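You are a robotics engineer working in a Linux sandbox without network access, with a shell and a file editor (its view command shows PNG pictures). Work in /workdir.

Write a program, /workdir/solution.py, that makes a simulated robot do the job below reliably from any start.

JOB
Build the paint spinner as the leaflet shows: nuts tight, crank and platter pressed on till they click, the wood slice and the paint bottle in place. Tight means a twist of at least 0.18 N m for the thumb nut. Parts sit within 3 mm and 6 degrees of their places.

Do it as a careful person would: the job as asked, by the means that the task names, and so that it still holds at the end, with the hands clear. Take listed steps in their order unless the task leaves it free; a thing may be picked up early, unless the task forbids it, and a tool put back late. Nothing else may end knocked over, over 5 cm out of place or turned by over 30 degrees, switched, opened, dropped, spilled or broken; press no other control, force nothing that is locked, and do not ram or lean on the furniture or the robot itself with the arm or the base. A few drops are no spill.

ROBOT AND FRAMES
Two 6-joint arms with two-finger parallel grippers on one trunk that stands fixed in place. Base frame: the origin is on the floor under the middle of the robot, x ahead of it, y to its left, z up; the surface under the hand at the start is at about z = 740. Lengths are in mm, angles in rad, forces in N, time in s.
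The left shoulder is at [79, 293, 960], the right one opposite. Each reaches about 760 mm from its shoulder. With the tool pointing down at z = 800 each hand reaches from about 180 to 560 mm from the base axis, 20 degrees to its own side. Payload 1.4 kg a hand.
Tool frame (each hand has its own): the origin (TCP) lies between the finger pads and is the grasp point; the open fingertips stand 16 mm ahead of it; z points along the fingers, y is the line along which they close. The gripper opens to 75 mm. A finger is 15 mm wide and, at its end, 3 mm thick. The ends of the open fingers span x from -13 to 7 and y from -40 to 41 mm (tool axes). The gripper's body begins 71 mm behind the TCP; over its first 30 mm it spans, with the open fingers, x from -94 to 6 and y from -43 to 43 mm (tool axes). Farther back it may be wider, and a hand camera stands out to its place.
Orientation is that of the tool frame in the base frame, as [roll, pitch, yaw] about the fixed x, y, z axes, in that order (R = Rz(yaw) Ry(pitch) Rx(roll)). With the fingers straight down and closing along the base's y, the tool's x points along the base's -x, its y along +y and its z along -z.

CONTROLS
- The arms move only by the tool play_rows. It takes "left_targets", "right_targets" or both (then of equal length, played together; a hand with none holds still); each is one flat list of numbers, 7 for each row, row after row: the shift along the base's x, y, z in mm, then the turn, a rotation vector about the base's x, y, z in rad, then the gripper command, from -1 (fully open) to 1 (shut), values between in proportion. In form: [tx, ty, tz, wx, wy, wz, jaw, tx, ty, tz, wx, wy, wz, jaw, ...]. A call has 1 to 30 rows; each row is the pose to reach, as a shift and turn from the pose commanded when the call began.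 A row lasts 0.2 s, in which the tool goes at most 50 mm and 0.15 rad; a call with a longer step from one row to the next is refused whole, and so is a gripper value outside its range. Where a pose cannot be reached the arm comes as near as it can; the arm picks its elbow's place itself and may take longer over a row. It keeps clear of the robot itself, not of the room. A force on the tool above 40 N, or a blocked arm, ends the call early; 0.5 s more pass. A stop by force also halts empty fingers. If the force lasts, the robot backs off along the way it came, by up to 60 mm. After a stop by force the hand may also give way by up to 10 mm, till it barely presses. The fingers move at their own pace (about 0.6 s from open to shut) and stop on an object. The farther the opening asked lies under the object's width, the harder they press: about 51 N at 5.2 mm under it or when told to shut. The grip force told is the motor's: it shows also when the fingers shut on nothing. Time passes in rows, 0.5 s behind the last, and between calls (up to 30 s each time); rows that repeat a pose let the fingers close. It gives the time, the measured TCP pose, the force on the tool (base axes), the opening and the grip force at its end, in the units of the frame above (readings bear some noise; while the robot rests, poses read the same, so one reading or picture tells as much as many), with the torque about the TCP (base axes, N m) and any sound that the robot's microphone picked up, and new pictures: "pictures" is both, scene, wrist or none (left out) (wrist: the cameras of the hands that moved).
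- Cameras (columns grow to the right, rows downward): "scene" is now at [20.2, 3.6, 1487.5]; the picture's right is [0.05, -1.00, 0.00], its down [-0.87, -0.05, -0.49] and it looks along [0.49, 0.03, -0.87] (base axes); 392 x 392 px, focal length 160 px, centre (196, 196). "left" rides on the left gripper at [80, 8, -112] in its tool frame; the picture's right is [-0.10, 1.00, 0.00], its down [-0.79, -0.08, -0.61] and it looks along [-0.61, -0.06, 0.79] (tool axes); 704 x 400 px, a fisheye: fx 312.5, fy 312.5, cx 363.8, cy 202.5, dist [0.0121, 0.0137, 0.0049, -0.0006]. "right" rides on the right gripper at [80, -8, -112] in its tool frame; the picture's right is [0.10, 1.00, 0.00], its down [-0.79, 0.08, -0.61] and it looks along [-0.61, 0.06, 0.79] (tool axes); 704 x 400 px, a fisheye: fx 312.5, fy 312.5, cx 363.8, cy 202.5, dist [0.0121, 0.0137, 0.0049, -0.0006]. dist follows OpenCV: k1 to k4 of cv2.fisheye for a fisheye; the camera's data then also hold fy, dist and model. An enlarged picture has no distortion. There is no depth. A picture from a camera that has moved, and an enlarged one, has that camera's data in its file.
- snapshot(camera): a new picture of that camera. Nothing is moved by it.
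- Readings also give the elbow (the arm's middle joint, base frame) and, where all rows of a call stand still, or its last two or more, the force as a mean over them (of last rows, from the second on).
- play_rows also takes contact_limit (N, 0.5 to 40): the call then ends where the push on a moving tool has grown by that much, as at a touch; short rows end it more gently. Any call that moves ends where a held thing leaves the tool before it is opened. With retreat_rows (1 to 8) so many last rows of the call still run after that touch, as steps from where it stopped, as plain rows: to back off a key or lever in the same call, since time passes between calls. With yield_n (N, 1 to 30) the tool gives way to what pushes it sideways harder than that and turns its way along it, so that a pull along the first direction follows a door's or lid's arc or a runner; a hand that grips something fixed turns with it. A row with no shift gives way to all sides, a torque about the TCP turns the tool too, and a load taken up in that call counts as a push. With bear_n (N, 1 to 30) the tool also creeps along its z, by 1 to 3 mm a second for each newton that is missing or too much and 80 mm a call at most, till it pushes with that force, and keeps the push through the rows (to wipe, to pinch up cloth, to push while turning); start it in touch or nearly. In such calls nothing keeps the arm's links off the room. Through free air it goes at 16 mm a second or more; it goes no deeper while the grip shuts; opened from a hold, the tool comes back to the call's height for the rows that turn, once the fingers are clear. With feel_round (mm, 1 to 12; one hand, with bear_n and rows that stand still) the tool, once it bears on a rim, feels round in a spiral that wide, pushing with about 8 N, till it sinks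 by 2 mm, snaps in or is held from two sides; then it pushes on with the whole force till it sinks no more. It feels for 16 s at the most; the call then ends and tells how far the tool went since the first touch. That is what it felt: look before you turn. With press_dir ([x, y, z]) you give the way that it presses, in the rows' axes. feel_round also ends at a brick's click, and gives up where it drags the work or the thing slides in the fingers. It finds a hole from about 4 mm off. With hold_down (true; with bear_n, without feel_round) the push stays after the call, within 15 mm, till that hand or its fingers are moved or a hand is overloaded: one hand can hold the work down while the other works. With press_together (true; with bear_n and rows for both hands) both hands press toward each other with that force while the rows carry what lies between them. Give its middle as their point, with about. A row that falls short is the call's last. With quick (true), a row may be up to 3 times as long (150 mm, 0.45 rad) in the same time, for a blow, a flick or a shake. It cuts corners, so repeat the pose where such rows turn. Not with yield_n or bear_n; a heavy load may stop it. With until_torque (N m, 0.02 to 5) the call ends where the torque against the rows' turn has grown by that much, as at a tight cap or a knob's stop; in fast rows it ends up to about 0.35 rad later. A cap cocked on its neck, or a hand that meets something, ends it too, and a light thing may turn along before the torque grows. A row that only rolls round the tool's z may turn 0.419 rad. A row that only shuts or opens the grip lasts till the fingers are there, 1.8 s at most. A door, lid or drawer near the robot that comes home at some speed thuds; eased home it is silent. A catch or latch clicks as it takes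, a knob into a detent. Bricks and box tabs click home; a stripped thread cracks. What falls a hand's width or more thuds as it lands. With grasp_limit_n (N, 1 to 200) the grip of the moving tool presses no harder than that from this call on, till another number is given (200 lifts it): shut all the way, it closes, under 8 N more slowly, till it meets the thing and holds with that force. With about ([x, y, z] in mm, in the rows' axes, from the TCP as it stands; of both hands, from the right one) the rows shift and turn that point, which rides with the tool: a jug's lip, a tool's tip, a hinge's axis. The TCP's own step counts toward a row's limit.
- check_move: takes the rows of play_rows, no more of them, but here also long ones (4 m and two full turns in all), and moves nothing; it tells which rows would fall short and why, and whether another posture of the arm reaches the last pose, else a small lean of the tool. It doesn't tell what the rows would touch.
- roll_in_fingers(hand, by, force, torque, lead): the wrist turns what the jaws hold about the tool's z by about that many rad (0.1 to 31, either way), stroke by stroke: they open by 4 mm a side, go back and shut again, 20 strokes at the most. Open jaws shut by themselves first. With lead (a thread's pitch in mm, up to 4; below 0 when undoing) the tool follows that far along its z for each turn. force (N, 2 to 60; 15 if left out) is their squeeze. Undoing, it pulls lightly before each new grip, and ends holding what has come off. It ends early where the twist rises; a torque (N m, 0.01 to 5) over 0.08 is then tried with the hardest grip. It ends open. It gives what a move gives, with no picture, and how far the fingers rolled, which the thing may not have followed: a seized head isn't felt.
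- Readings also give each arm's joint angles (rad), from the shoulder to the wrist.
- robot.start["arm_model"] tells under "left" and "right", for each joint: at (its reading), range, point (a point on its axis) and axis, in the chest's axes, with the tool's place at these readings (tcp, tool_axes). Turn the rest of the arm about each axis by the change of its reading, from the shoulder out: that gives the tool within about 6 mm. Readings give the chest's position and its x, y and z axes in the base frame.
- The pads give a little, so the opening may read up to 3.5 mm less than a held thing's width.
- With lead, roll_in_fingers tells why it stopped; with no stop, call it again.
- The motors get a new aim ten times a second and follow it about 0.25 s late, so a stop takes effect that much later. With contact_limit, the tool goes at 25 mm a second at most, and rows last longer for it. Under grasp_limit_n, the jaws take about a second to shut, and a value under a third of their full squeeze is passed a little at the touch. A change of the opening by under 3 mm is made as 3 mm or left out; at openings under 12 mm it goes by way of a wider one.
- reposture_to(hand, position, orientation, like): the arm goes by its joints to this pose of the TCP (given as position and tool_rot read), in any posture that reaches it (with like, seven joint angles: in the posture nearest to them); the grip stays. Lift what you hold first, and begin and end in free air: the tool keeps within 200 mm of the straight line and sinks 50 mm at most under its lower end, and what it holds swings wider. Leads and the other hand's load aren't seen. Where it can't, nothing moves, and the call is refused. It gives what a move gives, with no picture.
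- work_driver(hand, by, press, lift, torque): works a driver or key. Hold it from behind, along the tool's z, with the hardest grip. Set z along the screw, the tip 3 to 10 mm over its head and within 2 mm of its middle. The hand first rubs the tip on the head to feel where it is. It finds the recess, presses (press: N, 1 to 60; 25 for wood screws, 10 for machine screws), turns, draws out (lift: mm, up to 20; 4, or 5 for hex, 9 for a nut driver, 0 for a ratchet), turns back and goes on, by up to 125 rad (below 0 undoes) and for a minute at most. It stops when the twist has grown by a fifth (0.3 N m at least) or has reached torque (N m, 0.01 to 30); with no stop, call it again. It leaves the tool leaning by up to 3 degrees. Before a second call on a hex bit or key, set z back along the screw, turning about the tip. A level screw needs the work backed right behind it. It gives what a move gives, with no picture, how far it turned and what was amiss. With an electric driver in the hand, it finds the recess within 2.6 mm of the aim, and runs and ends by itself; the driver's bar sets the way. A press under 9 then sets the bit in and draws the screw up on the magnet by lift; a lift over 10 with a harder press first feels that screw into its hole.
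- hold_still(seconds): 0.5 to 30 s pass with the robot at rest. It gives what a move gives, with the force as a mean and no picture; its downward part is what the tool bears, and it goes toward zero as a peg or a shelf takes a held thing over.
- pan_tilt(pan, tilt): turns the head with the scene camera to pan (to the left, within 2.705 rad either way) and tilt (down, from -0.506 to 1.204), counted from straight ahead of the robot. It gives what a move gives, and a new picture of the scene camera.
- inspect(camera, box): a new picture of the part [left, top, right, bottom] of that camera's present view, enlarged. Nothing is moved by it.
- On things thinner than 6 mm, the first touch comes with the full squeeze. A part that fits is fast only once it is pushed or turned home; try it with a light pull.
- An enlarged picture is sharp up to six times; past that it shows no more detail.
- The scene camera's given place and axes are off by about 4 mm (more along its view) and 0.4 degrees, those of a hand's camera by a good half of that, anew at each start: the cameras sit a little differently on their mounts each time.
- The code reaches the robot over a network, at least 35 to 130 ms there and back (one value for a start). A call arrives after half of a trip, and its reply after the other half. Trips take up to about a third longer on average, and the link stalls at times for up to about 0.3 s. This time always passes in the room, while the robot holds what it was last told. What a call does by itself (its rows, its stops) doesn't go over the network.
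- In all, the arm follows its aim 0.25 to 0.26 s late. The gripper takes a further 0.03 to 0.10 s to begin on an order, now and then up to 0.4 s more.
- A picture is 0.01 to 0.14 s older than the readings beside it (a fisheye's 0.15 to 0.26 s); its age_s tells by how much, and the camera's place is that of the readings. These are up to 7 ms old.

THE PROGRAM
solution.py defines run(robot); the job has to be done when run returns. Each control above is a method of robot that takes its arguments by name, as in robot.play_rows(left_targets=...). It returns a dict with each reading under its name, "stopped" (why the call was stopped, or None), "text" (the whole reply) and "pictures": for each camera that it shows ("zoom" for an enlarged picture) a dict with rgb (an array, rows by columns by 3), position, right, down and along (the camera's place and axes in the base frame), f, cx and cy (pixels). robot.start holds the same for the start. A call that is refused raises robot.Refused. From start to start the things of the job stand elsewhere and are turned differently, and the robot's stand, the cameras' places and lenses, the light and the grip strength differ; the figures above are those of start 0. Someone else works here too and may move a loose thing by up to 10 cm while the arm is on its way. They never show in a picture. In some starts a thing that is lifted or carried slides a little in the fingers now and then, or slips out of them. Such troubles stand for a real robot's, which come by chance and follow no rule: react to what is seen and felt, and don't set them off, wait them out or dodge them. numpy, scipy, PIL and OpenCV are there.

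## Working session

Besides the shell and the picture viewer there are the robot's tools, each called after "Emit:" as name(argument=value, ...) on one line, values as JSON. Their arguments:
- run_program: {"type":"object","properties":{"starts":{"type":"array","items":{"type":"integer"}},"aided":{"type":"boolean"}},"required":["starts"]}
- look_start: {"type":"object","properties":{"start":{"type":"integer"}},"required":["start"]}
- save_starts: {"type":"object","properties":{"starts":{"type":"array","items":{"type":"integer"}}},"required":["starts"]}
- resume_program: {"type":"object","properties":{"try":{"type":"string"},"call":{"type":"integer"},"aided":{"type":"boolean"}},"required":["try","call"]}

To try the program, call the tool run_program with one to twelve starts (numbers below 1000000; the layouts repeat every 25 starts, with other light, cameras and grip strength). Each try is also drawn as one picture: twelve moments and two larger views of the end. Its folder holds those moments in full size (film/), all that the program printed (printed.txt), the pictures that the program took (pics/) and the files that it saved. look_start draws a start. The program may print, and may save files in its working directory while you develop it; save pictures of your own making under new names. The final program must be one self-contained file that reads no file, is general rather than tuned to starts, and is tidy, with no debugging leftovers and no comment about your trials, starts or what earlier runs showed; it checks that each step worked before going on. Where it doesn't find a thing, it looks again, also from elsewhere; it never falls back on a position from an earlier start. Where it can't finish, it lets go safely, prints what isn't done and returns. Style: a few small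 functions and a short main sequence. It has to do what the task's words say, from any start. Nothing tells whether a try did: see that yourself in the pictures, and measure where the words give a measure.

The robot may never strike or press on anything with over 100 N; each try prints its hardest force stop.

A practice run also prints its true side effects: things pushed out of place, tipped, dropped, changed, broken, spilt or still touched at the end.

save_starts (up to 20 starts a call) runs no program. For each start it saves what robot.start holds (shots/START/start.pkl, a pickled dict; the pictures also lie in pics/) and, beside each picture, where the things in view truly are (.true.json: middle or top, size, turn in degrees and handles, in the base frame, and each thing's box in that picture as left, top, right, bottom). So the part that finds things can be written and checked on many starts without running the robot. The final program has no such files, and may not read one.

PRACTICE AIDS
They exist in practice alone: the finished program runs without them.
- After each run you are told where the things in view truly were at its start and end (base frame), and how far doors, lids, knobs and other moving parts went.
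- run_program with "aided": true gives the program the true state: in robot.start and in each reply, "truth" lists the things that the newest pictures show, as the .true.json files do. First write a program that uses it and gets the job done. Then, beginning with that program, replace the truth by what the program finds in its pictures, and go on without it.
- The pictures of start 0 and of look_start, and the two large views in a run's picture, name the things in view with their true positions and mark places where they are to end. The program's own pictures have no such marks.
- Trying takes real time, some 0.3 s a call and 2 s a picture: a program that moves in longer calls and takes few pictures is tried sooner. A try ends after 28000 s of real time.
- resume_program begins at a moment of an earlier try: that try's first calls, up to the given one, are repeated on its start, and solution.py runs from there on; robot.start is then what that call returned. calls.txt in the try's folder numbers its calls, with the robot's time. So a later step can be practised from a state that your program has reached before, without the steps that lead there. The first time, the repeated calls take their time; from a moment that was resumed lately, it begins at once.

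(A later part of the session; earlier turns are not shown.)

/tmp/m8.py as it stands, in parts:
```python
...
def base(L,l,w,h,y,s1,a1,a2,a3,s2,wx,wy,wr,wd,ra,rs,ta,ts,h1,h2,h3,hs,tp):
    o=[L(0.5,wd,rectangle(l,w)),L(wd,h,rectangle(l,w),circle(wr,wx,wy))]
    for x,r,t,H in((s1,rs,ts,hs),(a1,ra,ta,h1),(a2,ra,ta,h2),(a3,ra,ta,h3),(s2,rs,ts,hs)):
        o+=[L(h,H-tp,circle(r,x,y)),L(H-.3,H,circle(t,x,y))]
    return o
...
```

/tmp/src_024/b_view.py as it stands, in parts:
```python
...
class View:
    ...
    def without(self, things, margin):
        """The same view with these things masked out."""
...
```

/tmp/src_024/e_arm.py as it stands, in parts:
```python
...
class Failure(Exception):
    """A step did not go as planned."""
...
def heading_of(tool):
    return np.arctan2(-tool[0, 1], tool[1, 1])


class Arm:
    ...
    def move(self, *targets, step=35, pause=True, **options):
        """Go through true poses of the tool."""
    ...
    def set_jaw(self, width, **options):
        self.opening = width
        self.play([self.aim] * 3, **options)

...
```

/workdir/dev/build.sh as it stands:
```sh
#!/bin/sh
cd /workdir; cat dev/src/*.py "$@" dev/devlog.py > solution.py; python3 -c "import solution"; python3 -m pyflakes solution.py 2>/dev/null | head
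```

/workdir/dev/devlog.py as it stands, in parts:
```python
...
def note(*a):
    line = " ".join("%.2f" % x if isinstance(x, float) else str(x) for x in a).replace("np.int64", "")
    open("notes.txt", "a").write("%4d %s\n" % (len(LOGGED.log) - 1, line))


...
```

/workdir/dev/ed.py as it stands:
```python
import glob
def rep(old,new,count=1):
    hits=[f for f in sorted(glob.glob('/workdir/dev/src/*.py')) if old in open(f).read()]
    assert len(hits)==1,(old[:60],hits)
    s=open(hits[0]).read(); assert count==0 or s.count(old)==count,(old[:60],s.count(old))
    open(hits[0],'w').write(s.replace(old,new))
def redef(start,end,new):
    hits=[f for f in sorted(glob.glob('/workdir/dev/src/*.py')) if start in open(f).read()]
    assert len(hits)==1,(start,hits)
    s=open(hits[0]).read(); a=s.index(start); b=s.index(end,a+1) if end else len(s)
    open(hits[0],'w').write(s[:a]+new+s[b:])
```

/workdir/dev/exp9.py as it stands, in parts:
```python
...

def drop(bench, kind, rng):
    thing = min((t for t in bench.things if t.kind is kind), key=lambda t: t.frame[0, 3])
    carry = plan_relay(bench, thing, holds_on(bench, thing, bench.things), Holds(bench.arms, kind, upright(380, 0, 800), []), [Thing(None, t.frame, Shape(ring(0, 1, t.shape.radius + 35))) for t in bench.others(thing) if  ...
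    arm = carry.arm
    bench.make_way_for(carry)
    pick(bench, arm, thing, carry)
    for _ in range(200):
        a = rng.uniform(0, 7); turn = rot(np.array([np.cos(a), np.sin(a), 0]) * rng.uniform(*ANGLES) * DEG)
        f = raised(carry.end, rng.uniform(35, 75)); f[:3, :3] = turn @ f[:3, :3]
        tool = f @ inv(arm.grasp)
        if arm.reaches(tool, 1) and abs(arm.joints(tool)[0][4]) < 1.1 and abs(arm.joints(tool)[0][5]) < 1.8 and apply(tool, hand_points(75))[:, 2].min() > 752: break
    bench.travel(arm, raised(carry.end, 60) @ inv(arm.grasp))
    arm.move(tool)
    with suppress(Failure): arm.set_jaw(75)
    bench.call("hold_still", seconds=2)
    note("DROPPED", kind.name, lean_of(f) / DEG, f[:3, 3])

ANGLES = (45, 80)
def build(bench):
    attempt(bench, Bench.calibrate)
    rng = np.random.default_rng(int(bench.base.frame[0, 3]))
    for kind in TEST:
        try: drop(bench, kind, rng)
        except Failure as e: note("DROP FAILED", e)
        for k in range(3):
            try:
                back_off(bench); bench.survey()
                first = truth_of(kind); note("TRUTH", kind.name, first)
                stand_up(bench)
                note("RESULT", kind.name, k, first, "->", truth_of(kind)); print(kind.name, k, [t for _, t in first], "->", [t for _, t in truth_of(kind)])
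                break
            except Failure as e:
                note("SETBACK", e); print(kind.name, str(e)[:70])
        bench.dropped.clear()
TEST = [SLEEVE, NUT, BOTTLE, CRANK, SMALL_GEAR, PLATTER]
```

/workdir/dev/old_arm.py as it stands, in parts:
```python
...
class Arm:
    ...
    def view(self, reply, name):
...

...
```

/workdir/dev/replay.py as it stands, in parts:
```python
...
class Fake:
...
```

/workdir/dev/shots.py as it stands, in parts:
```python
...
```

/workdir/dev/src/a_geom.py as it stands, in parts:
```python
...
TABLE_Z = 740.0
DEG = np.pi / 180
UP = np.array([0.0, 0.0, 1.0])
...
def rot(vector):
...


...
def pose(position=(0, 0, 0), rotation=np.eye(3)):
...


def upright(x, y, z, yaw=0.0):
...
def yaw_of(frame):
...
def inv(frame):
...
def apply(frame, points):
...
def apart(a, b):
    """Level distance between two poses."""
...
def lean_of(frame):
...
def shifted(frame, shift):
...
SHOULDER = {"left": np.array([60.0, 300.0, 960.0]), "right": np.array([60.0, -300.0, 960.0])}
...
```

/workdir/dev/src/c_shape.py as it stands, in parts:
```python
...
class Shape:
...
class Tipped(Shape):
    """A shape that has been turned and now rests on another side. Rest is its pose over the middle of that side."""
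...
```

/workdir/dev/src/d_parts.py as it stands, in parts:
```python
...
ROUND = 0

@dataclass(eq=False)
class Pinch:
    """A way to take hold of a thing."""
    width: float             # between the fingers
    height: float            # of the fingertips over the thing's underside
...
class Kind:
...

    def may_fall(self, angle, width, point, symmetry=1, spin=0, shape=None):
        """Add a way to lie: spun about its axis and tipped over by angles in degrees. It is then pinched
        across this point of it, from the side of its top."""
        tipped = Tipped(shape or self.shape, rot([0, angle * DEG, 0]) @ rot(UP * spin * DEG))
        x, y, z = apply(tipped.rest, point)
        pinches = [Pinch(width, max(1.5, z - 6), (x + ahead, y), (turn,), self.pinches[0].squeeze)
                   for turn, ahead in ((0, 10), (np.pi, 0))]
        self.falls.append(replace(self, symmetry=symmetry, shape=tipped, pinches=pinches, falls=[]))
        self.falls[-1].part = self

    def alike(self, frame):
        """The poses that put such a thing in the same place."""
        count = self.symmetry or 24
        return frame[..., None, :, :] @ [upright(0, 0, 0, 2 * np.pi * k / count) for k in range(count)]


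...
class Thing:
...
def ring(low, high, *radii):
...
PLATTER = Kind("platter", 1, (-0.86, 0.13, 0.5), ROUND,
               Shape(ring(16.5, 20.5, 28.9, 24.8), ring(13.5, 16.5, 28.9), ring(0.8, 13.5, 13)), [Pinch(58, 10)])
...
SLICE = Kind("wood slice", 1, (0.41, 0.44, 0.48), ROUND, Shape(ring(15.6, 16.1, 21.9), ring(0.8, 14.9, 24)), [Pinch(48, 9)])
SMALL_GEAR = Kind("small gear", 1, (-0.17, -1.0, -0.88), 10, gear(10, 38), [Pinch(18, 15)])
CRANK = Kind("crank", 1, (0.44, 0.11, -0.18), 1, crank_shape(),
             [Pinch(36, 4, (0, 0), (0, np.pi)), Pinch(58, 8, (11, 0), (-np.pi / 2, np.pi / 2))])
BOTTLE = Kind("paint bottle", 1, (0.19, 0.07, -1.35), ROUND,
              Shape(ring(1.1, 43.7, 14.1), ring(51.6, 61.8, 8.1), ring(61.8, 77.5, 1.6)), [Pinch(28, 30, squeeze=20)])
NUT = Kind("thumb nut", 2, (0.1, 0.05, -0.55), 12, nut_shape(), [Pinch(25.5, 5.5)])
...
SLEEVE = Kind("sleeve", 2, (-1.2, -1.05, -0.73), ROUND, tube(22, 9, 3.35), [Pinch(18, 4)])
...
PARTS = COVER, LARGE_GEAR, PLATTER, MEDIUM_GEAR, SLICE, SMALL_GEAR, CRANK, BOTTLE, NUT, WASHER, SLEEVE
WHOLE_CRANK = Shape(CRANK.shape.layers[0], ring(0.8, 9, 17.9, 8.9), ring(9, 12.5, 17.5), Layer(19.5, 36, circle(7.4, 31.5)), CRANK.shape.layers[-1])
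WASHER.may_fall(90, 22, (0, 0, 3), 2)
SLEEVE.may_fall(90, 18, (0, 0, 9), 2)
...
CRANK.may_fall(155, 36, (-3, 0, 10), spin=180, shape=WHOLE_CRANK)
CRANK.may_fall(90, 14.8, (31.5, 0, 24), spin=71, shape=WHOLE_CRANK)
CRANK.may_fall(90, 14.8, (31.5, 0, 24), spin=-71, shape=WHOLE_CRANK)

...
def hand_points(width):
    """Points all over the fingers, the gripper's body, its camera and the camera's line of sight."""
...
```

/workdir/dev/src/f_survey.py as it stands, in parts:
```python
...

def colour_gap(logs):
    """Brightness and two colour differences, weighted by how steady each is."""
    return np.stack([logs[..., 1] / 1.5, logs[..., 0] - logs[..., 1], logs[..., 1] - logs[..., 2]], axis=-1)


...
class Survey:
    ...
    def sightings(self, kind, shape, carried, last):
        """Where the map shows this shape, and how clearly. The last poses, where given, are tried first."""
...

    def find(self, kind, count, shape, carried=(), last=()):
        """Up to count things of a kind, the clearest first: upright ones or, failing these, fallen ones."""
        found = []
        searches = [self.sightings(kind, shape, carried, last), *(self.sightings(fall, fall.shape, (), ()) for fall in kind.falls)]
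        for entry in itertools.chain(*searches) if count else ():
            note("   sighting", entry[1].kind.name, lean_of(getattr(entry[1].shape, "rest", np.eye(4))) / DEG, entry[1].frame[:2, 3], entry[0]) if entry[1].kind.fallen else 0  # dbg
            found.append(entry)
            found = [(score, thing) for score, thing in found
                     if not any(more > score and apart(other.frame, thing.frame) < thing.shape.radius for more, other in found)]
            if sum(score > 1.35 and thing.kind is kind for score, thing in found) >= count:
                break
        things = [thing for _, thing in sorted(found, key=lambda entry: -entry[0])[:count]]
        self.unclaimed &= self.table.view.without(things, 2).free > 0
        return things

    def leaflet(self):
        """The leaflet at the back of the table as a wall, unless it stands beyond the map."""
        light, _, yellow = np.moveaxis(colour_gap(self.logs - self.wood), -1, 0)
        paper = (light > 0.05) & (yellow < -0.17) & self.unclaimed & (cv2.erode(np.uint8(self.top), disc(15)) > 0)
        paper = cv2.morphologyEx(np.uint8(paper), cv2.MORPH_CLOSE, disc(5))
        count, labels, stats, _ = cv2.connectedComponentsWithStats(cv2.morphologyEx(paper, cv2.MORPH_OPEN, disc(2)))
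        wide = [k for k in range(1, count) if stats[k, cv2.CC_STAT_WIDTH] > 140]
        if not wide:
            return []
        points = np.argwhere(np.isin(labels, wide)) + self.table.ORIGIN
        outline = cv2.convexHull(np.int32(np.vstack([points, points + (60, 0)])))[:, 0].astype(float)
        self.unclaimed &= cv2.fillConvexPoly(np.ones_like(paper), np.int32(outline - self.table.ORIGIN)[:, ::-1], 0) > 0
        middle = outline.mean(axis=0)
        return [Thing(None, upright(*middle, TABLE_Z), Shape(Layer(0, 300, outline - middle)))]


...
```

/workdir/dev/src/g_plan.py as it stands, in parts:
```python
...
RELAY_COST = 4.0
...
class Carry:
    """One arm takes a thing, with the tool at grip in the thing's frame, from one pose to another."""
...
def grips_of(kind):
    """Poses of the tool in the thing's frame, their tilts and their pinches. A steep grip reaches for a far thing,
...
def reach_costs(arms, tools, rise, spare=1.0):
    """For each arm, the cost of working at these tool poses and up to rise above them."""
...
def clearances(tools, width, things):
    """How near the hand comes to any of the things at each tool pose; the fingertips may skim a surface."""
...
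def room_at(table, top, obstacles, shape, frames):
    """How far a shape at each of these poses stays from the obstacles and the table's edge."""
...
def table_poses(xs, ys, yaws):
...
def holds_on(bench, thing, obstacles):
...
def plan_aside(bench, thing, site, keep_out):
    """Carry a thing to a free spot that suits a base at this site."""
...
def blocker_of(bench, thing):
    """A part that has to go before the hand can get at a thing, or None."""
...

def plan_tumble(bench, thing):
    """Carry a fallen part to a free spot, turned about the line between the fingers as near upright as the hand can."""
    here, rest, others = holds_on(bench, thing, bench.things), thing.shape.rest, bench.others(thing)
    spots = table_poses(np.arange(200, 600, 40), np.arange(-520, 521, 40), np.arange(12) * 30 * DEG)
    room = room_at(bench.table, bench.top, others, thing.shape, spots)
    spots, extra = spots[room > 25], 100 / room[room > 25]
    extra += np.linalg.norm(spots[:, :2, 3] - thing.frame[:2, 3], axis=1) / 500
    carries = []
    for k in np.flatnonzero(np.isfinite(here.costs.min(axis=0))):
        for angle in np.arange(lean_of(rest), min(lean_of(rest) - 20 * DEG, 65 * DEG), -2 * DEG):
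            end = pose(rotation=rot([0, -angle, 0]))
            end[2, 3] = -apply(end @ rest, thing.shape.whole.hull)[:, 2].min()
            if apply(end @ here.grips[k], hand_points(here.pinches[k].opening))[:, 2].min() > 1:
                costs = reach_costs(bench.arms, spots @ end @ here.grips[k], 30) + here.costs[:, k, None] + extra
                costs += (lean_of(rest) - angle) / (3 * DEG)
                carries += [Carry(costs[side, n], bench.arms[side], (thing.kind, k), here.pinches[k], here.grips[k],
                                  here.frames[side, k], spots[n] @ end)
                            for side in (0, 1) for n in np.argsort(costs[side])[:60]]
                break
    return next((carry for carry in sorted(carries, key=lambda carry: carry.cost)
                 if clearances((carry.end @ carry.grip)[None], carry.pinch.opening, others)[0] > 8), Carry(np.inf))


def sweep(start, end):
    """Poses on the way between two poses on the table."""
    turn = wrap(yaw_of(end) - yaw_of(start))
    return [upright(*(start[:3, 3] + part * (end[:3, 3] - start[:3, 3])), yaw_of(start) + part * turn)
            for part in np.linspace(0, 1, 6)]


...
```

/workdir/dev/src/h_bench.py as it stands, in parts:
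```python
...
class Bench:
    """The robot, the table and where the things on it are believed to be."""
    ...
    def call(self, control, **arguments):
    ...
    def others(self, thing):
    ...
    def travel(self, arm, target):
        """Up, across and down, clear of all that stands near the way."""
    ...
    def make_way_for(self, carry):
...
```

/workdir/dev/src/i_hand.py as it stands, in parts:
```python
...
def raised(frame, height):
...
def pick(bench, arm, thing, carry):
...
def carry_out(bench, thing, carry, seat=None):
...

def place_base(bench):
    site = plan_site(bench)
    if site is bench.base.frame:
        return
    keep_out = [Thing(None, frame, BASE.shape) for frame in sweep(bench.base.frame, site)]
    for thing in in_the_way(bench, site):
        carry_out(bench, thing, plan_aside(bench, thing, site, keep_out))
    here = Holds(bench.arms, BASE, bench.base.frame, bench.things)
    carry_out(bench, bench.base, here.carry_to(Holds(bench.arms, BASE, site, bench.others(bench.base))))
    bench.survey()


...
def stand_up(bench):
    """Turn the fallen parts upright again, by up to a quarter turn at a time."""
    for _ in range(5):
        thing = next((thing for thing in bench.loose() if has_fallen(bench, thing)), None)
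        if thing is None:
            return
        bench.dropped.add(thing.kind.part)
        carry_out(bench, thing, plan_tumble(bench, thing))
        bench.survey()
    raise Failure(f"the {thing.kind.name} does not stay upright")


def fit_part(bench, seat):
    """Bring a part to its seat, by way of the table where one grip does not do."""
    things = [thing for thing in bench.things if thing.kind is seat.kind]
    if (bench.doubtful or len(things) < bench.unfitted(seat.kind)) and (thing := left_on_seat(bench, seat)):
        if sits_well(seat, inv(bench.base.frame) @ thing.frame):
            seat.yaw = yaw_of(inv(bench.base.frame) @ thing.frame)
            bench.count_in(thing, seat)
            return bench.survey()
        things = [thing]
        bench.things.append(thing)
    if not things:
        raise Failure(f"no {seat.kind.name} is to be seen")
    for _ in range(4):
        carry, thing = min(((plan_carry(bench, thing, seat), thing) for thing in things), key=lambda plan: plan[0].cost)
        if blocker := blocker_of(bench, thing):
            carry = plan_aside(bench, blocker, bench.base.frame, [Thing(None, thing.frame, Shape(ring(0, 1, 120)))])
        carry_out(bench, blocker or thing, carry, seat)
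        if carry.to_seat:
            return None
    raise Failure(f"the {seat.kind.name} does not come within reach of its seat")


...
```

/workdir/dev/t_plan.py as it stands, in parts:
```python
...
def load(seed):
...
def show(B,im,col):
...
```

```bash
cd /workdir; for s in 0 6; do grep -E "DROP|TRUTH|RESULT|SIDE|SETBACK|CARRY|sighting" runs/025_start$s/notes.txt | cut -c1-190 | awk '!/sighting/ || ++n<45' | head -75; echo; done
```

```text
  31 DROPPED sleeve 62.51 [300.  420.  812.3]
  45    sighting sleeve 90.00 [389.7 355.7] 1.45
  45    sighting sleeve 90.00 [379.1 348.2] 1.19
  45    sighting sleeve 90.00 [403.6 366.5] 1.07
  45 TRUTH sleeve [([-172.0, 747.0, 11.0], 0), ([390.0, 352.0, 751.0], 0)]
  49  SIDE sleeve [388.6 354.6] 0 [150.7  67. ]
  53  SIDE sleeve [393.1 373.1] 1 [26.7 38.7]
  53 RESULT sleeve 0 [([-172.0, 747.0, 11.0], 0), ([390.0, 352.0, 751.0], 0)] -> [([-172.0, 747.0, 11.0], 0), ([390.0, 352.0, 751.0], 0)]
  73 DROPPED thumb nut 65.63 [ 300.  -330.   801.3]
  87    sighting sleeve 90.00 [389.7 355.7] 1.42
  87    sighting sleeve 90.00 [379.  348.3] 1.14
  87    sighting sleeve 90.00 [402.5 365.9] 1.10
  87 TRUTH thumb nut [([310.0, -211.0, 746.0], 0), ([311.0, -332.0, 746.0], 0)]
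  91  SIDE thumb nut [ 309.6 -330. ] 0 [147.3  58.8  98.1]
  95  SIDE thumb nut [ 309.3 -208.3] 0 [149.1  60.9  96.3]
 100  SIDE sleeve [391.2 356.1] 1 [30.2 44.6]
 100 RESULT thumb nut 0 [([310.0, -211.0, 746.0], 0), ([311.0, -332.0, 746.0], 0)] -> [([310.0, -211.0, 746.0], 0), ([311.0, -332.0, 746.0], 0)]
 119 DROPPED paint bottle 59.31 [ 320.  -480.   776.9]
 133    sighting paint bottle 90.00 [ 291.6 -428.4] 1.61
 133    sighting paint bottle 90.00 [ 322.7 -441. ] 1.25
 133    sighting sleeve 90.00 [390.1 355.9] 1.38
 133    sighting sleeve 90.00 [379.2 348.5] 1.17
 133    sighting sleeve 90.00 [402.4 365.9] 1.09
 133 TRUTH paint bottle [([293.0, -431.0, 754.0], 90)]
 137  SIDE paint bottle [ 291.3 -428. ] 1 [ 45.8 105.5]
 137 CARRY paint bottle right 20.00 False [ 291.3 -428. ] [ 360. -480.] 11.63
 174    sighting sleeve 90.00 [390.1 355.8] 1.40
 174    sighting sleeve 90.00 [379.  347.9] 1.18
 174    sighting sleeve 90.00 [403.3 366.5] 1.10
 178  SIDE paint bottle [ 347.2 -507.8] 0 [132.9  51.4]
 183  SIDE sleeve [392.8 372.8] 1 [24.6 41.2]
 183 RESULT paint bottle 0 [([293.0, -431.0, 754.0], 90)] -> [([348.0, -510.0, 779.0], 0)]
 204 DROPPED crank 49.54 [ 280.  -420.   780.2]
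 218    sighting sleeve 90.00 [389.7 355.7] 1.39
 218    sighting sleeve 90.00 [379. 348.] 1.16
 218    sighting sleeve 90.00 [402.6 365.9] 1.09
 218 TRUTH crank [([293.0, -424.0, 759.0], 0)]
 222  SIDE crank [ 280.5 -422.1] 0 [125.9  70.7  46.4  43.7]
 227  SIDE sleeve [391.5 356.8] 1 [30.3 39.6]
 227 RESULT crank 0 [([293.0, -424.0, 759.0], 0)] -> [([293.0, -424.0, 759.0], 0)]
 246 DROPPED small gear 64.70 [320.  270.  810.3]
 260    sighting sleeve 90.00 [389.7 355.7] 1.37
 260    sighting sleeve 90.00 [379.1 348.1] 1.17
 260    sighting sleeve 90.00 [402.5 365.8] 1.09
 260 TRUTH small gear [([328.0, 286.0, 759.0], 0)]
 264  SIDE small gear [326.1 288.6] 0 [136.   46.1]
 268  SIDE sleeve [391.6 356.6] 1 [31.  40.3]
 268 RESULT small gear 0 [([328.0, 286.0, 759.0], 0)] -> [([328.0, 286.0, 759.0], 0)]
 287 DROPPED platter 54.22 [ 460.  -510.   795.9]
 301    sighting sleeve 90.00 [390.  355.7] 1.42
 301    sighting sleeve 90.00 [379. 348.] 1.17
 301    sighting sleeve 90.00 [403.5 366.5] 1.08
 301 TRUTH platter [([461.0, -508.0, 750.0], 0)]
 305  SIDE platter [ 459.7 -505.1] 0 [145.5  81.5  90.8]
 310  SIDE sleeve [392.9 372.4] 1 [25.5 44.1]
 310 RESULT platter 0 [([461.0, -508.0, 750.0], 0)] -> [([461.0, -508.0, 750.0], 0)]
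 322    sighting sleeve 90.00 [390.2 355.9] 1.42
 322    sighting sleeve 90.00 [378.9 347.9] 1.17
 322    sighting sleeve 90.00 [403.6 366.8] 1.05

  34 DROPPED sleeve 56.73 [260.  360.  800.8]
  48 TRUTH sleeve [([216.0, 317.0, 748.0], 90), ([356.0, 302.0, 751.0], 0)]
  52  SIDE sleeve [353.9 300.4] 0 [151.1  62.5]
  56  SIDE sleeve [214.  315.3] 1 [ 48.  125.3]
  56 CARRY sleeve left 32.00 False [214.  315.3] [560. 520.] 4.50
  72 SETBACK stopped in row 7 (left hand): the held thing left the tool; the commanded pose is now the measured one
  86    sighting sleeve 90.00 [326.2 509.4] 1.83
  86    sighting sleeve 90.00 [354.2 300.4] 1.45
  86 TRUTH sleeve [([330.0, 512.0, 748.0], 90), ([356.0, 302.0, 751.0], 0)]
  90  SIDE sleeve [353.9 300.5] 0 [148.1  60.7]
  94  SIDE sleeve [326.5 510.1] 1 [ 36.5 125.2]
  94 CARRY sleeve left 32.00 False [326.5 510.1] [560. 520.] 4.91
 135  SIDE sleeve [353.9 300.5] 0 [154.4  60.5]
 139  SIDE sleeve [558.3 524.9] 0 [145.2  73.6]
 139 RESULT sleeve 1 [([330.0, 512.0, 748.0], 90), ([356.0, 302.0, 751.0], 0)] -> [([561.0, 526.0, 751.0], 0), ([356.0, 302.0, 751.0], 0)]
 159 DROPPED thumb nut 53.93 [ 360.  -480.   781.6]
 173 TRUTH thumb nut [([358.0, -483.0, 746.0], 0)]
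 177  SIDE thumb nut [ 358.4 -484.4] 0 [144.7  45.6  91.4]
 181  SIDE thumb nut [ 477.5 -247.3] 0 [149.1  57.4 101.3]
 181 RESULT thumb nut 0 [([358.0, -483.0, 746.0], 0)] -> [([358.0, -483.0, 746.0], 0)]
 200 DROPPED paint bottle 53.98 [ 480.  -420.   795.5]
 214    sighting paint bottle 90.00 [ 506. -369.] 1.65
 214    sighting paint bottle 90.00 [ 514.5 -401.8] 1.33
 214    sighting paint bottle 90.00 [191.2 548.2] 1.11
 214 TRUTH paint bottle [([507.0, -369.0, 754.0], 90)]
 219  SIDE paint bottle [ 506.2 -369.7] 1 [ 36.  103.6]
 219 CARRY paint bottle right 32.00 False [ 506.2 -369.7] [ 520. -440.] 3.39
 262  SIDE paint bottle [ 515.6 -442.3] 0 [131.5  35.2]
 262 RESULT paint bottle 0 [([507.0, -369.0, 754.0], 90)] -> [([516.0, -442.0, 779.0], 0)]
 282 DROPPED crank 66.52 [ 360.  -330.   787.2]
 296    sighting crank 90.00 [ 377.8 -277.2] 1.36
 296 TRUTH crank [([379.0, -276.0, 754.0], 95)]
 300  SIDE crank [ 379.  -278.2] 3 [ 44.5  42.2  78.4 116.9]
 300 SETBACK no arm can take the crank there
 314    sighting crank 90.00 [ 377.9 -277.2] 1.36
 314 TRUTH crank [([379.0, -276.0, 754.0], 95)]
 318  SIDE crank [ 379.  -278.2] 3 [ 49.3  49.1  72.1 126.5]
 318 SETBACK no arm can take the crank there
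 332    sighting crank 90.00 [ 377.9 -277.2] 1.36
 332 TRUTH crank [([379.0, -276.0, 754.0], 95)]
 336  SIDE crank [ 378.6 -278.1] 3 [ 45.5  41.9  78.4 113.2]
 336 SETBACK no arm can take the crank there
 357 DROPPED small gear 50.50 [500.  360.  793.1]
 371    sighting crank 90.00 [ 377.8 -277.1] 1.36
 371 TRUTH small gear [([592.0, 477.0, 755.0], 111)]
 375  SIDE crank [ 378.5 -278.2] 3 [ 43.3  40.1  78.5 112.6]
 375 SETBACK no arm can take the crank there
 389    sighting crank 90.00 [ 377.9 -277.2] 1.36
 389 TRUTH small gear [([592.0, 477.0, 755.0], 111)]
 393  SIDE crank [ 378.7 -278.3] 3 [ 44.2  40.5  78.2 109.9]
 393 SETBACK no arm can take the crank there
 407    sighting crank 90.00 [ 377.8 -277.2] 1.36
 407 TRUTH small gear [([592.0, 477.0, 755.0], 111)]
 411  SIDE crank [ 379.  -278.2] 3 [ 45.4  51.7  76.  127.3]
 411 SETBACK no arm can take the crank there
 431 DROPPED platter 48.01 [ 280.  -390.   814.4]
 445    sighting crank 90.00 [ 377.9 -277.2] 1.36
 445 TRUTH platter [([263.0, -391.0, 750.0], 0)]
 449  SIDE platter [ 262.8 -392.6] 0 [146.9  67.2  67.7]
 453  SIDE crank [ 378.8 -278.2] 3 [ 47.9  51.4  72.1 125.5]
 453 SETBACK no arm can take the crank there
 467    sighting crank 90.00 [ 377.9 -277.2] 1.36
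 467 TRUTH platter [([263.0, -391.0, 750.0], 0)]
 471  SIDE platter [ 262.8 -392.7] 0 [158.6  92.3 122.6]
 475  SIDE crank [ 378.9 -278.1] 3 [ 43.9  42.5  79.  117.1]
 475 SETBACK no arm can take the crank there
 489    sighting crank 90.00 [ 377.9 -277.2] 1.36
 489 TRUTH platter [([263.0, -391.0, 750.0], 0)]
 493  SIDE platter [ 262.8 -392.8] 0 [159.4  65.3 122. ]
 497  SIDE crank [ 378.6 -278.4] 3 [ 48.   41.2  78.3 109.8]
 497 SETBACK no arm can take the crank there
 509    sighting crank 90.00 [ 377.9 -277.2] 1.35
```

```bash
cd /workdir; head -40 dev/t_plan.py; cat > /tmp/a.py <<'E'
exec(open('dev/sv.py').read())
run='runs/025_start6'
F=Fake(run); S=pickle.load(open(run+'/shots.pkl','rb'))
out,frame,_=[s for s in S if s[0][1][0]==300][0]
print(frame, yaw_of(frame)/DEG, lean_of(frame)/DEG)
B=Bench(F); k=CRANK.falls[2]; th=Thing(k,frame,k.shape); B.things=[th]
for obs in ([],[th]):
    H=holds_on(B,th,obs); print(H.costs)
g,t,p=grips_of(k); print(t/DEG); print(clearances(frame@g,p[0].opening,[th]))
E
python3 /tmp/a.py; python3 dev/shots.py runs/025_start6 300,56,219,471 z 4
```

```text
exec(open('dev/lib.py').read())
import json,os
SLIP=os.environ.get('SLIP','0')
NAMES={'spinner base':'base','thick washer':'washer','spacer sleeve':'sleeve','gear cover':'cover','bare wood slice':'wood slice','paint dropper bottle':'paint bottle'}
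def load(seed):
    n=seed%25; rng=np.random.default_rng(seed)
    T=[]
    for f in glob.glob(f'shots/{n}/pics/*.true.json'):
        for t in json.load(open(f))['things']:
            if not any(t['centre']==u['centre'] for u in T): T.append(t)
    B=Bench.__new__(Bench); B.things=[]; B.steps=leaflet_steps()
    for t in T:
        k=[k for k in KINDS if k.name==NAMES.get(t['name'],t['name'])][0]
        B.things.append(Thing(k,upright(*t['centre'][:2],TABLE_Z,t['yaw']*DEG)@pose((-11*(k is CRANK),0,0)),k.shape))
    B.arms=[]
    for sd in SHOULDER:
        sl=rng.normal(-3,13) if SLIP=='r' else float(SLIP)
        a=Arm.__new__(Arm); a.side=sd; a.misses=Counter(); a.slip=np.array([sl,0,0.]); a.twist=np.r_[0,0,0,sl/240,0,0]; B.arms.append(a)
    B.base=[t for t in B.things if t.kind is BASE][0]
    st=pickle.load(open(f'shots/{n}/start.pkl','rb')); B.table=TableMap([View(st['pictures']['scene'])])
    S=Survey(B.table); w=S.wooden()[:,300:1200].mean(axis=1); edge=np.flatnonzero(w>0.3)[0]
    edge=min(edge,min(apply(t.frame,t.shape.hull)[:,0].min() for t in B.things)-110)
    B.top=np.zeros(B.table.SHAPE,bool); B.top[int(edge):650,200:1320]=True; B.edge=edge+100
    if seed>=25:
        pool=[f for L in pickle.load(open('/tmp/allT.pkl','rb')) for k,f in L if k>1]
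        B.things=[t for t in B.things if t.kind in (BASE,COVER)]
        for k in KINDS[2:]:
            for _ in range(k.count):
                while True:
                    f=pool[rng.integers(len(pool))]; f=upright(*(f[:2,3]+rng.normal(0,8,2)),TABLE_Z,rng.uniform(-np.pi,np.pi))
                    if room_at(B.table,B.top,B.things,k.shape,f[None])[0]>20: break
                B.things.append(Thing(k,f,k.shape))
    return B
def show(B,im,col):
    for t in B.things:
        for l in t.shape.layers: cv2.polylines(im,[np.int32(B.table.cell(apply(t.frame,l.hull[:len(l.hull)//2]))[:,::-1])],True,col,2)
def tilt(c): return round(np.arccos(-c.grip[2,2])/DEG)
def tell(c): return f'{c.arm and c.arm.side[0]}{c.arm and tilt(c)}'+(f'({c.cost:.0f})' if c.cost>14 else '')
def nm(t): return t.kind.name.split()[-1][:3]
def where(t): return '@%d,%d,%d,r%d'%(*t.frame[:2,3],yaw_of(t.frame)/DEG,min(np.linalg.norm(t.frame[:2,3]-s[:2]) for s in SHOULDER.values()))
[[  -0.76   -0.65   -0.09  378.96]
 [   0.65   -0.76    0.03 -278.17]
 [  -0.09   -0.04    1.    739.4 ]
 [   0.      0.      0.      1.  ]] 139.51487049094348 5.392973998748124
[[ inf  inf  inf  inf  inf  inf  inf  inf  inf  inf  inf  inf  inf  inf  inf  inf  inf  inf  inf  inf  inf 6.71 3.07 3.45 4.05 4.66 5.07 5.49]
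 [ inf  inf  inf  inf  inf  inf  inf  inf  inf  inf  inf  inf  inf  inf 2.61 2.29 2.1  2.04 2.12 2.33 2.66 2.96 3.21 3.65 4.25 4.86 5.27 5.69]]
[[inf inf inf inf inf inf inf inf inf inf inf inf inf inf inf inf inf inf inf inf inf inf inf inf inf inf inf inf]
 [inf inf inf inf inf inf inf inf inf inf inf inf inf inf inf inf inf inf inf inf inf inf inf inf inf inf inf inf]]
[-32. -22. -12.   0.  10.  20.  30.  37.  42.  47.  50.  53.  55.  57. -32. -22. -12.   0.  10.  20.  30.  37.  42.  47.  50.  53.  55.  57.]
[ 5.25  6.5   6.75  6.5   1.99 -1.25 -2.25 -2.5  -3.   -4.25 -3.25 -3.   -4.   -4.   -4.   -3.75 -4.25 -4.25 -4.25 -3.   -3.   -3.   -3.25 -2.25 -1.5  -1.   -0.75 -0.5 ]
```

View /tmp/o.png

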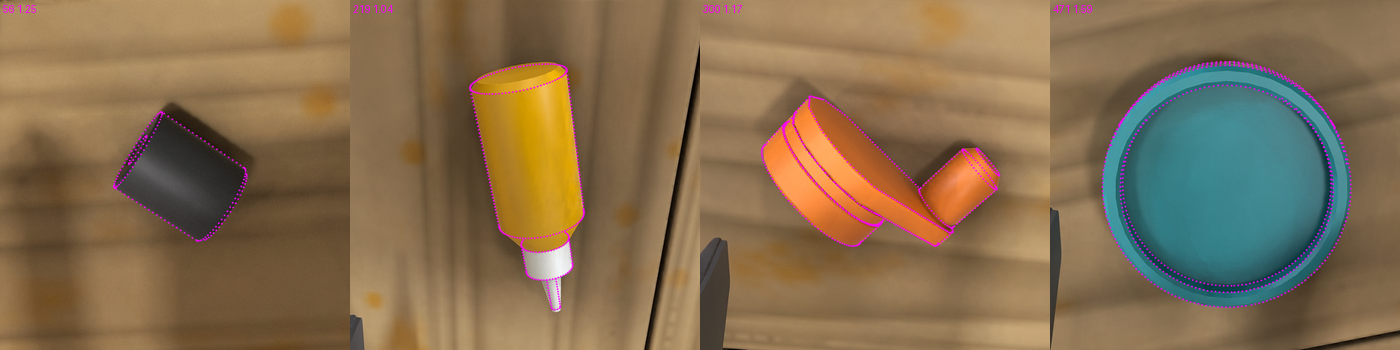

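```bash
cd /workdir; cat > /tmp/e.py <<'E'
exec(open('dev/ed.py').read())
rep("for turn, ahead in ((0, 10), (np.pi, 0))]","for turn, ahead in ((0, 10), (np.pi, 3))]")
rep("CRANK.may_fall(90, 14.8, (31.5, 0, 24), spin=71","CRANK.may_fall(95, 14.8, (31.5, 0, 25.5), spin=72")
rep("CRANK.may_fall(90, 14.8, (31.5, 0, 24), spin=-71","CRANK.may_fall(95, 14.8, (31.5, 0, 25.5), spin=-72")
redef("    def find(self, kind, count, shape, carried=(), last=()):","    def leaflet(self):",'''    def find(self, kind, count, shape, carried=(), last=()):
        """Up to count things of a kind, the clearest first: upright ones or, failing these, fallen ones."""
        found = []
        for way, least in (kind, 0), *((fall, 1.22) for fall in kind.falls):
            clear = [thing for score, thing in found if score > CLEAR]
            self.claim(clear)
            for entry in self.sightings(way, way.shape if way.fallen else shape, carried, last) if len(clear) < count else ():
                note("   sighting", way.name, kind.falls.index(way), entry[1].frame[:2, 3], entry[0]) if way.fallen else 0  # dbg
                found += [entry] * int(entry[0] > least)
                found = [(score, thing) for score, thing in found
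                         if not any(more > score and apart(other.frame, thing.frame) < shape.radius for more, other in found)]
                if sum(score > CLEAR for score, _ in found) >= count:
                    break
        return self.claim([thing for _, thing in sorted(found, key=lambda entry: -entry[0])[:count]])

    def claim(self, things):
        self.unclaimed &= self.table.view.without(things, 2).free > 0
        return things

''')
rep("""def colour_gap(logs):""","""CLEAR = 1.35    # score of a sighting that leaves no doubt


def colour_gap(logs):""")
E
python3 /tmp/e.py
cat > dev/t_tumble.py <<'E'
src=open('dev/t_plan.py').read(); exec(src[:src.index('def show(')])
rng=np.random.default_rng(int(sys.argv[1]))
for part in PARTS:
  for fall in part.falls:
    out=[]
    for n in rng.permutation(25)[:int(sys.argv[2])]:
        B=load(int(n)); ths=[t for t in B.things if t.kind is part]
        if not ths: continue
        th=ths[rng.integers(len(ths))]; B.things=B.others(th)
        for _ in range(100):
            f=upright(*(th.frame[:2,3]+rng.normal(0,25,2)),TABLE_Z,rng.uniform(-np.pi,np.pi))
            if room_at(B.table,B.top,B.things,fall.shape,f[None])[0]>5: break
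        th=Thing(fall,f,fall.shape); B.things.append(th)
        c=plan_tumble(B,th); r=min(np.linalg.norm(f[:2,3]-s[:2]) for s in SHOULDER.values())
        out.append('%d'%(lean_of(c.end@fall.shape.rest)/DEG) if c.arm else 'X(r%d,%s%s)'%(r,'b' if np.isfinite(holds_on(B,th,[th]).costs.min()) else '', 'h' if np.isfinite(holds_on(B,th,B.things).costs.min()) else ''))
    print(part.name,round(lean_of(fall.shape.rest)/DEG),' '.join(out),flush=True)
E
time python3 dev/t_tumble.py 1 16
```

```text
platter 180 110 100 86
platter 40 12 0 X(r603,)
medium gear 180 82 74 88 74 88 88 74 74 88 74 90 74 74 88 74 74
wood slice 90 4 4 12 0 X(r581,) 0 4 0 X(r567,b) X(r616,) 8 0 4 4 0 0
small gear 111 14 5 36 18 5 26 18 X(r473,bh) 18 18 36 X(r661,) 18 X(r260,) 18 X(r318,)
crank 155 54 X(r453,bh) 66 66 54 66 X(r627,bh) 68 66 66 66 X(r498,bh) 54 86 X(r475,bh) X(r204,b)
crank 95 0 1 X(r530,) 0 1 X(r478,bh) X(r430,b) 12 0 X(r378,b) 0 0 X(r258,) X(r455,bh) X(r313,) X(r299,)
crank 95 0 X(r541,) X(r226,) X(r328,b) 1 12 X(r288,) 0 1 X(r427,b) 12 12 1 0 X(r657,) X(r550,)
paint bottle 90 0 0 0 6 0 0 X(r545,) 0 0 15 6 0 X(r503,bh) 15 15 0
thumb nut 90 1 14 24 14 6 6 X(r555,bh) 14 24 14 24 14 6 0 X(r257,b) X(r255,b)
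thumb nut 180 94 94 94 94 94 84 94 94 94 94 94 84 84 84 94 84
washer 90 15 6 X(r657,) 15 15 14 15 6 6 4 15 6 X(r667,) 6 15 4
sleeve 90 8 0 0 12 8 4 7 4 22 4 4 0 4 0 0 X(r634,)
real	3m5.176s
user	3m3.235s
sys	0m4.534s
```

```bash
cd /workdir; cat > /tmp/e.py <<'E'
exec(open('dev/ed.py').read())
redef("    def may_fall(self,","    def alike(self, frame):",'''    def may_fall(self, angle, width, point, symmetry=1, ends=0, spin=0, shape=None):
        """Add a way to lie: spun about its axis and tipped over by angles in degrees. To be stood up, it is pinched
        across this point of it; to be shifted only, also by its flat ends where their distance is given."""
        tipped = Tipped(shape or self.shape, rot([0, angle * DEG, 0]) @ rot(UP * spin * DEG))
        (x, y, z), middle = apply(tipped.rest, [point, (0, 0, ends / 2)])
        pinches = [Pinch(width, max(1.5, z - 6), (x + ahead, y), (turn,), self.pinches[0].squeeze)
                   for turn, ahead in ((0, 10), (np.pi, 3))]
        pinches += [Pinch(ends, middle[2] - 6, middle[:2], (-np.pi / 2, np.pi / 2))] if ends else []
        self.falls.append(replace(self, symmetry=symmetry, shape=tipped, pinches=pinches, falls=[]))
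        self.falls[-1].part = self

''')
redef("WASHER.may_fall(","\n\n@dataclass(eq=False)\nclass Seat",'''WASHER.may_fall(90, 22, (0, 0, 3), 2, ends=8)
SLEEVE.may_fall(90, 18, (0, 0, 9), 2, ends=22)
SLICE.may_fall(90, 48, (0, 0, 7), 2, ends=16)
BOTTLE.may_fall(90, 28, (0, 0, 26))
NUT.may_fall(90, 25.5, (0, 0, 5.5), ends=13)
NUT.may_fall(180, 25.5, (3, 0, 7), 12)
SMALL_GEAR.may_fall(111, 18, (0, 0, 24), spin=18)
PLATTER.may_fall(40, 58, (0, 0, 16))
PLATTER.may_fall(180, 58, (3, 0, 15), ROUND)
CRANK.may_fall(155, 36, (-3, 0, 10), spin=180, shape=WHOLE_CRANK)
CRANK.may_fall(95, 14.8, (31.5, 0, 25.5), ends=19, spin=72, shape=WHOLE_CRANK)
CRANK.may_fall(95, 14.8, (31.5, 0, 25.5), ends=19, spin=-72, shape=WHOLE_CRANK)
''')
redef("def plan_tumble(bench, thing):","def sweep(start, end):",'''def tipped_back(thing, angle):
    """The pose over the table of a fallen part that is turned by an angle toward upright."""
    turned = pose(rotation=rot([0, -angle, 0]))
    return shifted(turned, -UP * apply(turned @ thing.shape.rest, thing.shape.whole.hull)[:, 2].min())


def plan_tumble(bench, thing):
    """Carry a fallen part to a free spot, turned about the line between the fingers as near upright as the hand can.
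    Failing that, lay it where this can be done."""
    here, lean, others = holds_on(bench, thing, bench.things), lean_of(thing.shape.rest), bench.others(thing)
    spots = table_poses(np.arange(200, 600, 40), np.arange(-520, 521, 40), np.arange(12) * 30 * DEG)
    room = room_at(bench.table, bench.top, others, thing.shape, spots)
    spots, extra = spots[room > 25], 100 / room[room > 25]
    extra += np.linalg.norm(spots[:, :2, 3] - thing.frame[:2, 3], axis=1) / 500
    later = reach_costs(bench.arms, spots @ here.grips[0], 30).min(axis=0) + 3 * RELAY_COST
    carries = []
    for k in np.flatnonzero(np.isfinite(here.costs.min(axis=0))):
        grip, pinch = here.grips[k], here.pinches[k]
        angles = [angle for angle in np.arange(lean, min(lean - 20 * DEG, 65 * DEG), -2 * DEG)
                  if apply(tipped_back(thing, angle) @ grip, hand_points(pinch.opening))[:, 2].min() > 1]
        for angle in angles[:1] + angles[4:5] + [0]:
            ends = spots @ tipped_back(thing, angle)
            costs = reach_costs(bench.arms, ends @ grip, 30) + here.costs[:, k, None] + extra
            costs += (lean - angle) / (3 * DEG) + (0 if angle else later)
            carries += [Carry(costs[side, n], bench.arms[side], (thing.kind, k), pinch, grip, here.frames[side, k], ends[n])
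                        for side in (0, 1) for n in np.argsort(costs[side])[:60] if np.isfinite(costs[side, n])]
    return next((carry for carry in sorted(carries, key=lambda carry: carry.cost)
                 if clearances((carry.end @ carry.grip)[None], carry.pinch.opening, others)[0] > 8), Carry(np.inf))


''')
rep("""        if blocker := blocker_of(bench, thing):
            carry = plan_aside(bench, blocker, bench.base.frame, [Thing(None, thing.frame, Shape(ring(0, 1, 120)))])
        carry_out(bench, blocker or thing, carry, seat)
        if carry.to_seat:
            return None
""","""        if not clear_way(bench, thing):
            carry_out(bench, thing, carry, seat)
            if carry.to_seat:
                return None
""")
rep("""def place_base(bench):""",'''def clear_way(bench, thing):
    """Move a part that keeps the hand from a thing; False where there is none."""
    if blocker := blocker_of(bench, thing):
        keep_out = Thing(None, thing.frame, Shape(ring(0, 1, 120)))
        carry_out(bench, blocker, plan_aside(bench, blocker, bench.base.frame, [keep_out]))
    return blocker is not None


def place_base(bench):''')
rep("""        bench.dropped.add(thing.kind.part)
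        carry_out""","""        bench.dropped.add(thing.kind.part)
        clear_way(bench, thing)
        carry_out""")
E
python3 /tmp/e.py; sed -i 's/^for part in PARTS:/for part in (CRANK,SMALL_GEAR,NUT,SLEEVE,BOTTLE):/' dev/t_tumble.py; time python3 dev/t_tumble.py 2 14
```

```text
crank 155 154 76 86 74 66 60 66 86 X(r580,b) 66 66 154 154 X(r597,)
crank 95 95 22 0 95 95 95 X(r537,b) 1 22 95 1 95 95 12
crank 95 1 22 95 22 22 1 95 1 1 95 1 0 12 12
small gear 111 14 18 X(r584,) 111 18 X(r561,) 18 X(r552,) X(r657,) X(r274,) X(r578,) 5 X(r555,) 111
thumb nut 90 6 6 14 89 6 89 6 6 89 13 14 14 14 89
thumb nut 180 94 94 84 94 92 94 84 84 94 84 94 102 94 90
sleeve 90 18 1 4 0 0 4 0 89 0 8 4 4 4 0
paint bottle 90 0 0 0 0 6 X(r560,) 0 15 0 15 X(r435,b) 0 89 0
real	2m19.417s
user	2m17.442s
sys	0m3.415s
```

```bash
cd /workdir; python3 - <<'E'
s=open('dev/exp9.py').read()
a=s.index("def drop("); b=s.index("ANGLES =")
s=s[:a]+'''def drop(bench, kind, angles, rng):
    thing = min((t for t in bench.things if t.kind is kind), key=lambda t: -t.frame[0, 3])
    here = holds_on(bench, thing, bench.things)
    tilts = np.arccos(-here.grips[:, 2, 2]) * np.sign([(inv(upright(0, 0, 0, heading_of(g))) @ g)[0, 2] for g in here.grips])
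    spots = table_poses(np.arange(240, 500, 20), np.arange(-500, 501, 20), [0])
    spots = spots[room_at(bench.table, bench.top, bench.others(thing), Shape(ring(0, 1, 20)), spots) > 45]
    ok = np.argwhere(np.isfinite(here.costs))
    for n in range(30000):
        side, k = ok[rng.integers(len(ok))]; arm, grip = bench.arms[side], here.grips[k]
        angle = rng.uniform(*angles) * DEG - n * 1e-5
        axis = grip[:3, 1] * rng.choice([-1, 1])
        f = spots[rng.integers(len(spots))] @ upright(0, 0, 0, rng.uniform(0, 7)) @ pose(rotation=rot(axis * angle))
        f = raised(f, TABLE_Z + rng.uniform(10, 28) - apply(f, thing.shape.hull)[:, 2].min())
        tool = f @ grip
        if abs(tool[2, 2]) > 0.3 and np.isfinite(reach_costs(bench.arms, tool[None], 30)[side, 0]) and apply(tool, hand_points(75))[:, 2].min() > 745 and clearances(tool[None], 75, bench.others(thing))[0] > 10: break
    else: raise Failure("no way")
    carry = Carry(0, arm, (kind, k), here.pinches[k], grip, here.frames[side, k], f)
    bench.make_way_for(carry)
    pick(bench, arm, thing, carry)
    bench.travel(arm, raised(f, 20) @ inv(arm.grasp))
    arm.move(f @ inv(arm.grasp), step=6)
    with suppress(Failure): arm.set_jaw(75)
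    bench.call("hold_still", seconds=2)
    note("DROPPED", kind.name, lean_of(f) / DEG, f[:3, 3])

'''+s[b:]
s=s.replace("for kind in TEST:","for kind, angles in TEST:").replace("drop(bench, kind, rng)\n        except","drop(bench, kind, angles, rng)\n        except").replace("for k in range(3):","for k in range(2):")
s=s.replace("        bench.dropped.clear()\n","        bench.dropped.clear()\n        for t in bench.things:\n            if t.kind and t.kind.fallen: t.kind.part.falls.clear()\n")
s=s[:s.index("TEST = ")]+"TEST = [(NUT, (112, 125)), (CRANK, (110, 125)), (SMALL_GEAR, (85, 100)), (PLATTER, (100, 120))]\n"
open('dev/exp9.py','w').write(s)
E
dev/build.sh dev/exp9.py
```

```text
(no output)
```

Emit:
run_program(starts=[0], aided=true)

```text
start 0: the program ran to its end; ended at 320 s after 181 calls; force stops 0; side effects: none; picture: runs/026_start0/film.png
truly, at the start (base frame, mm): spinner base middle [520.0, 37.0, 770.0], turned 61.0 degrees; thick washer middle [249.0, 21.0, 744.0], turned 109.0 degrees; large gear middle [464.0, 450.0, 759.0], turned -47.0 degrees; thick washer middle [631.0, 250.0, 744.0], turned -103.0 degrees; medium gear middle [490.0, 245.0, 750.0], turned -15.0 degrees; thick washer middle [662.0, 420.0, 744.0], turned 92.0 degrees; small gear middle [319.0, 221.0, 759.0], turned -11.0 degrees; spacer sleeve middle [245.0, 187.0, 751.0], turned 36.0 degrees; spacer sleeve middle [390.0, 352.0, 751.0], turned -115.0 degrees; gear cover middle [327.0, 42.0, 746.0], turned -97.0 degrees; splash guard middle [458.0, -355.0, 757.0], turned -13.0 degrees; bare wood slice middle [469.0, -168.0, 748.0], turned -17.0 degrees; paint dropper bottle middle [379.0, -237.0, 779.0], turned 15.0 degrees; thumb nut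 middle [310.0, -211.0, 746.0], turned -124.0 degrees; thumb nut middle [278.0, -296.0, 746.0], turned 29.0 degrees; crank middle [555.0, -209.0, 759.0], turned 112.0 degrees
truly, at the end (base frame, mm): spinner base middle [520.0, 37.0, 770.0], turned 61.0 degrees; thick washer middle [249.0, 21.0, 744.0], turned 109.0 degrees; large gear middle [464.0, 450.0, 759.0], turned -47.0 degrees; thick washer middle [631.0, 250.0, 744.0], turned -103.0 degrees; medium gear middle [490.0, 245.0, 750.0], turned -15.0 degrees; thick washer middle [662.0, 420.0, 744.0], turned 92.0 degrees; small gear middle [364.0, 225.0, 755.0], turned -37.0 degrees; spacer sleeve middle [245.0, 187.0, 751.0], turned 36.0 degrees; spacer sleeve middle [390.0, 352.0, 751.0], turned -115.0 degrees; gear cover middle [327.0, 42.0, 746.0], turned -97.0 degrees; splash guard middle [458.0, -355.0, 757.0], turned -13.0 degrees; bare wood slice middle [469.0, -168.0, 748.0], turned -17.0 degrees; paint dropper bottle middle [379.0, -237.0, 779.0], turned 15.0 degrees; thumb nut middle [310.0, -425.0, 746.0], turned -174.0 degrees; thumb nut middle [278.0, -296.0, 746.0], turned 29.0 degrees; crank middle [418.0, -461.0, 759.0], turned -89.0 degrees
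thumb nut 0 [0, 0] -> [0, 0]
crank 0 [0] -> [0]
small gear 0 [111] -> [111]
platter 0 [] -> []
The paint spinner is built.
real time 325, cpu 168, rss 391
```

```bash
cd /workdir; for s in 0; do grep -E "DROP|TRUTH|RESULT|SIDE|SETBACK|CARRY|sighting|Error" runs/026_start$s/notes.txt | cut -c1-190 | head -75; echo; done
```

```text
  35 DROPPED thumb nut 105.23 [ 300.  -440.   776.4]
  49 TRUTH thumb nut [([310.0, -425.0, 746.0], 0), ([278.0, -296.0, 746.0], 0)]
  53  SIDE thumb nut [ 276.3 -293.2] 0 [143.4  57.   97.3]
  57  SIDE thumb nut [ 308.6 -422.1] 0 [144.3  60.4  99.5]
  57 RESULT thumb nut 0 [([310.0, -425.0, 746.0], 0), ([278.0, -296.0, 746.0], 0)] -> [([310.0, -425.0, 746.0], 0), ([278.0, -296.0, 746.0], 0)]
  76 DROPPED crank 111.25 [ 380.  -460.   790.7]
  90 TRUTH crank [([418.0, -461.0, 759.0], 0)]
  94  SIDE crank [ 415.8 -446.2] 0 [124.9  60.   43.5  45. ]
  94 RESULT crank 0 [([418.0, -461.0, 759.0], 0)] -> [([418.0, -461.0, 759.0], 0)]
 117 DROPPED small gear 97.56 [360.  260.  780.3]
 132    sighting small gear 0 [353.7 194.3] 1.01
 132 TRUTH small gear [([364.0, 225.0, 755.0], 111)]
 132 RESULT small gear 0 [([364.0, 225.0, 755.0], 111)] -> [([364.0, 225.0, 755.0], 111)]
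 151 DROPPED platter 100.53 [ 300.  -500.   794.4]
 165    sighting small gear 0 [353.7 195.4] 1.03
 165 TRUTH platter []
 169  SIDE platter [ 325.8 -488.2] 0 [143.1  91.3  69.5]
 169 RESULT platter 0 [] -> []
 181    sighting small gear 0 [352.9 189.4] 1.01
```

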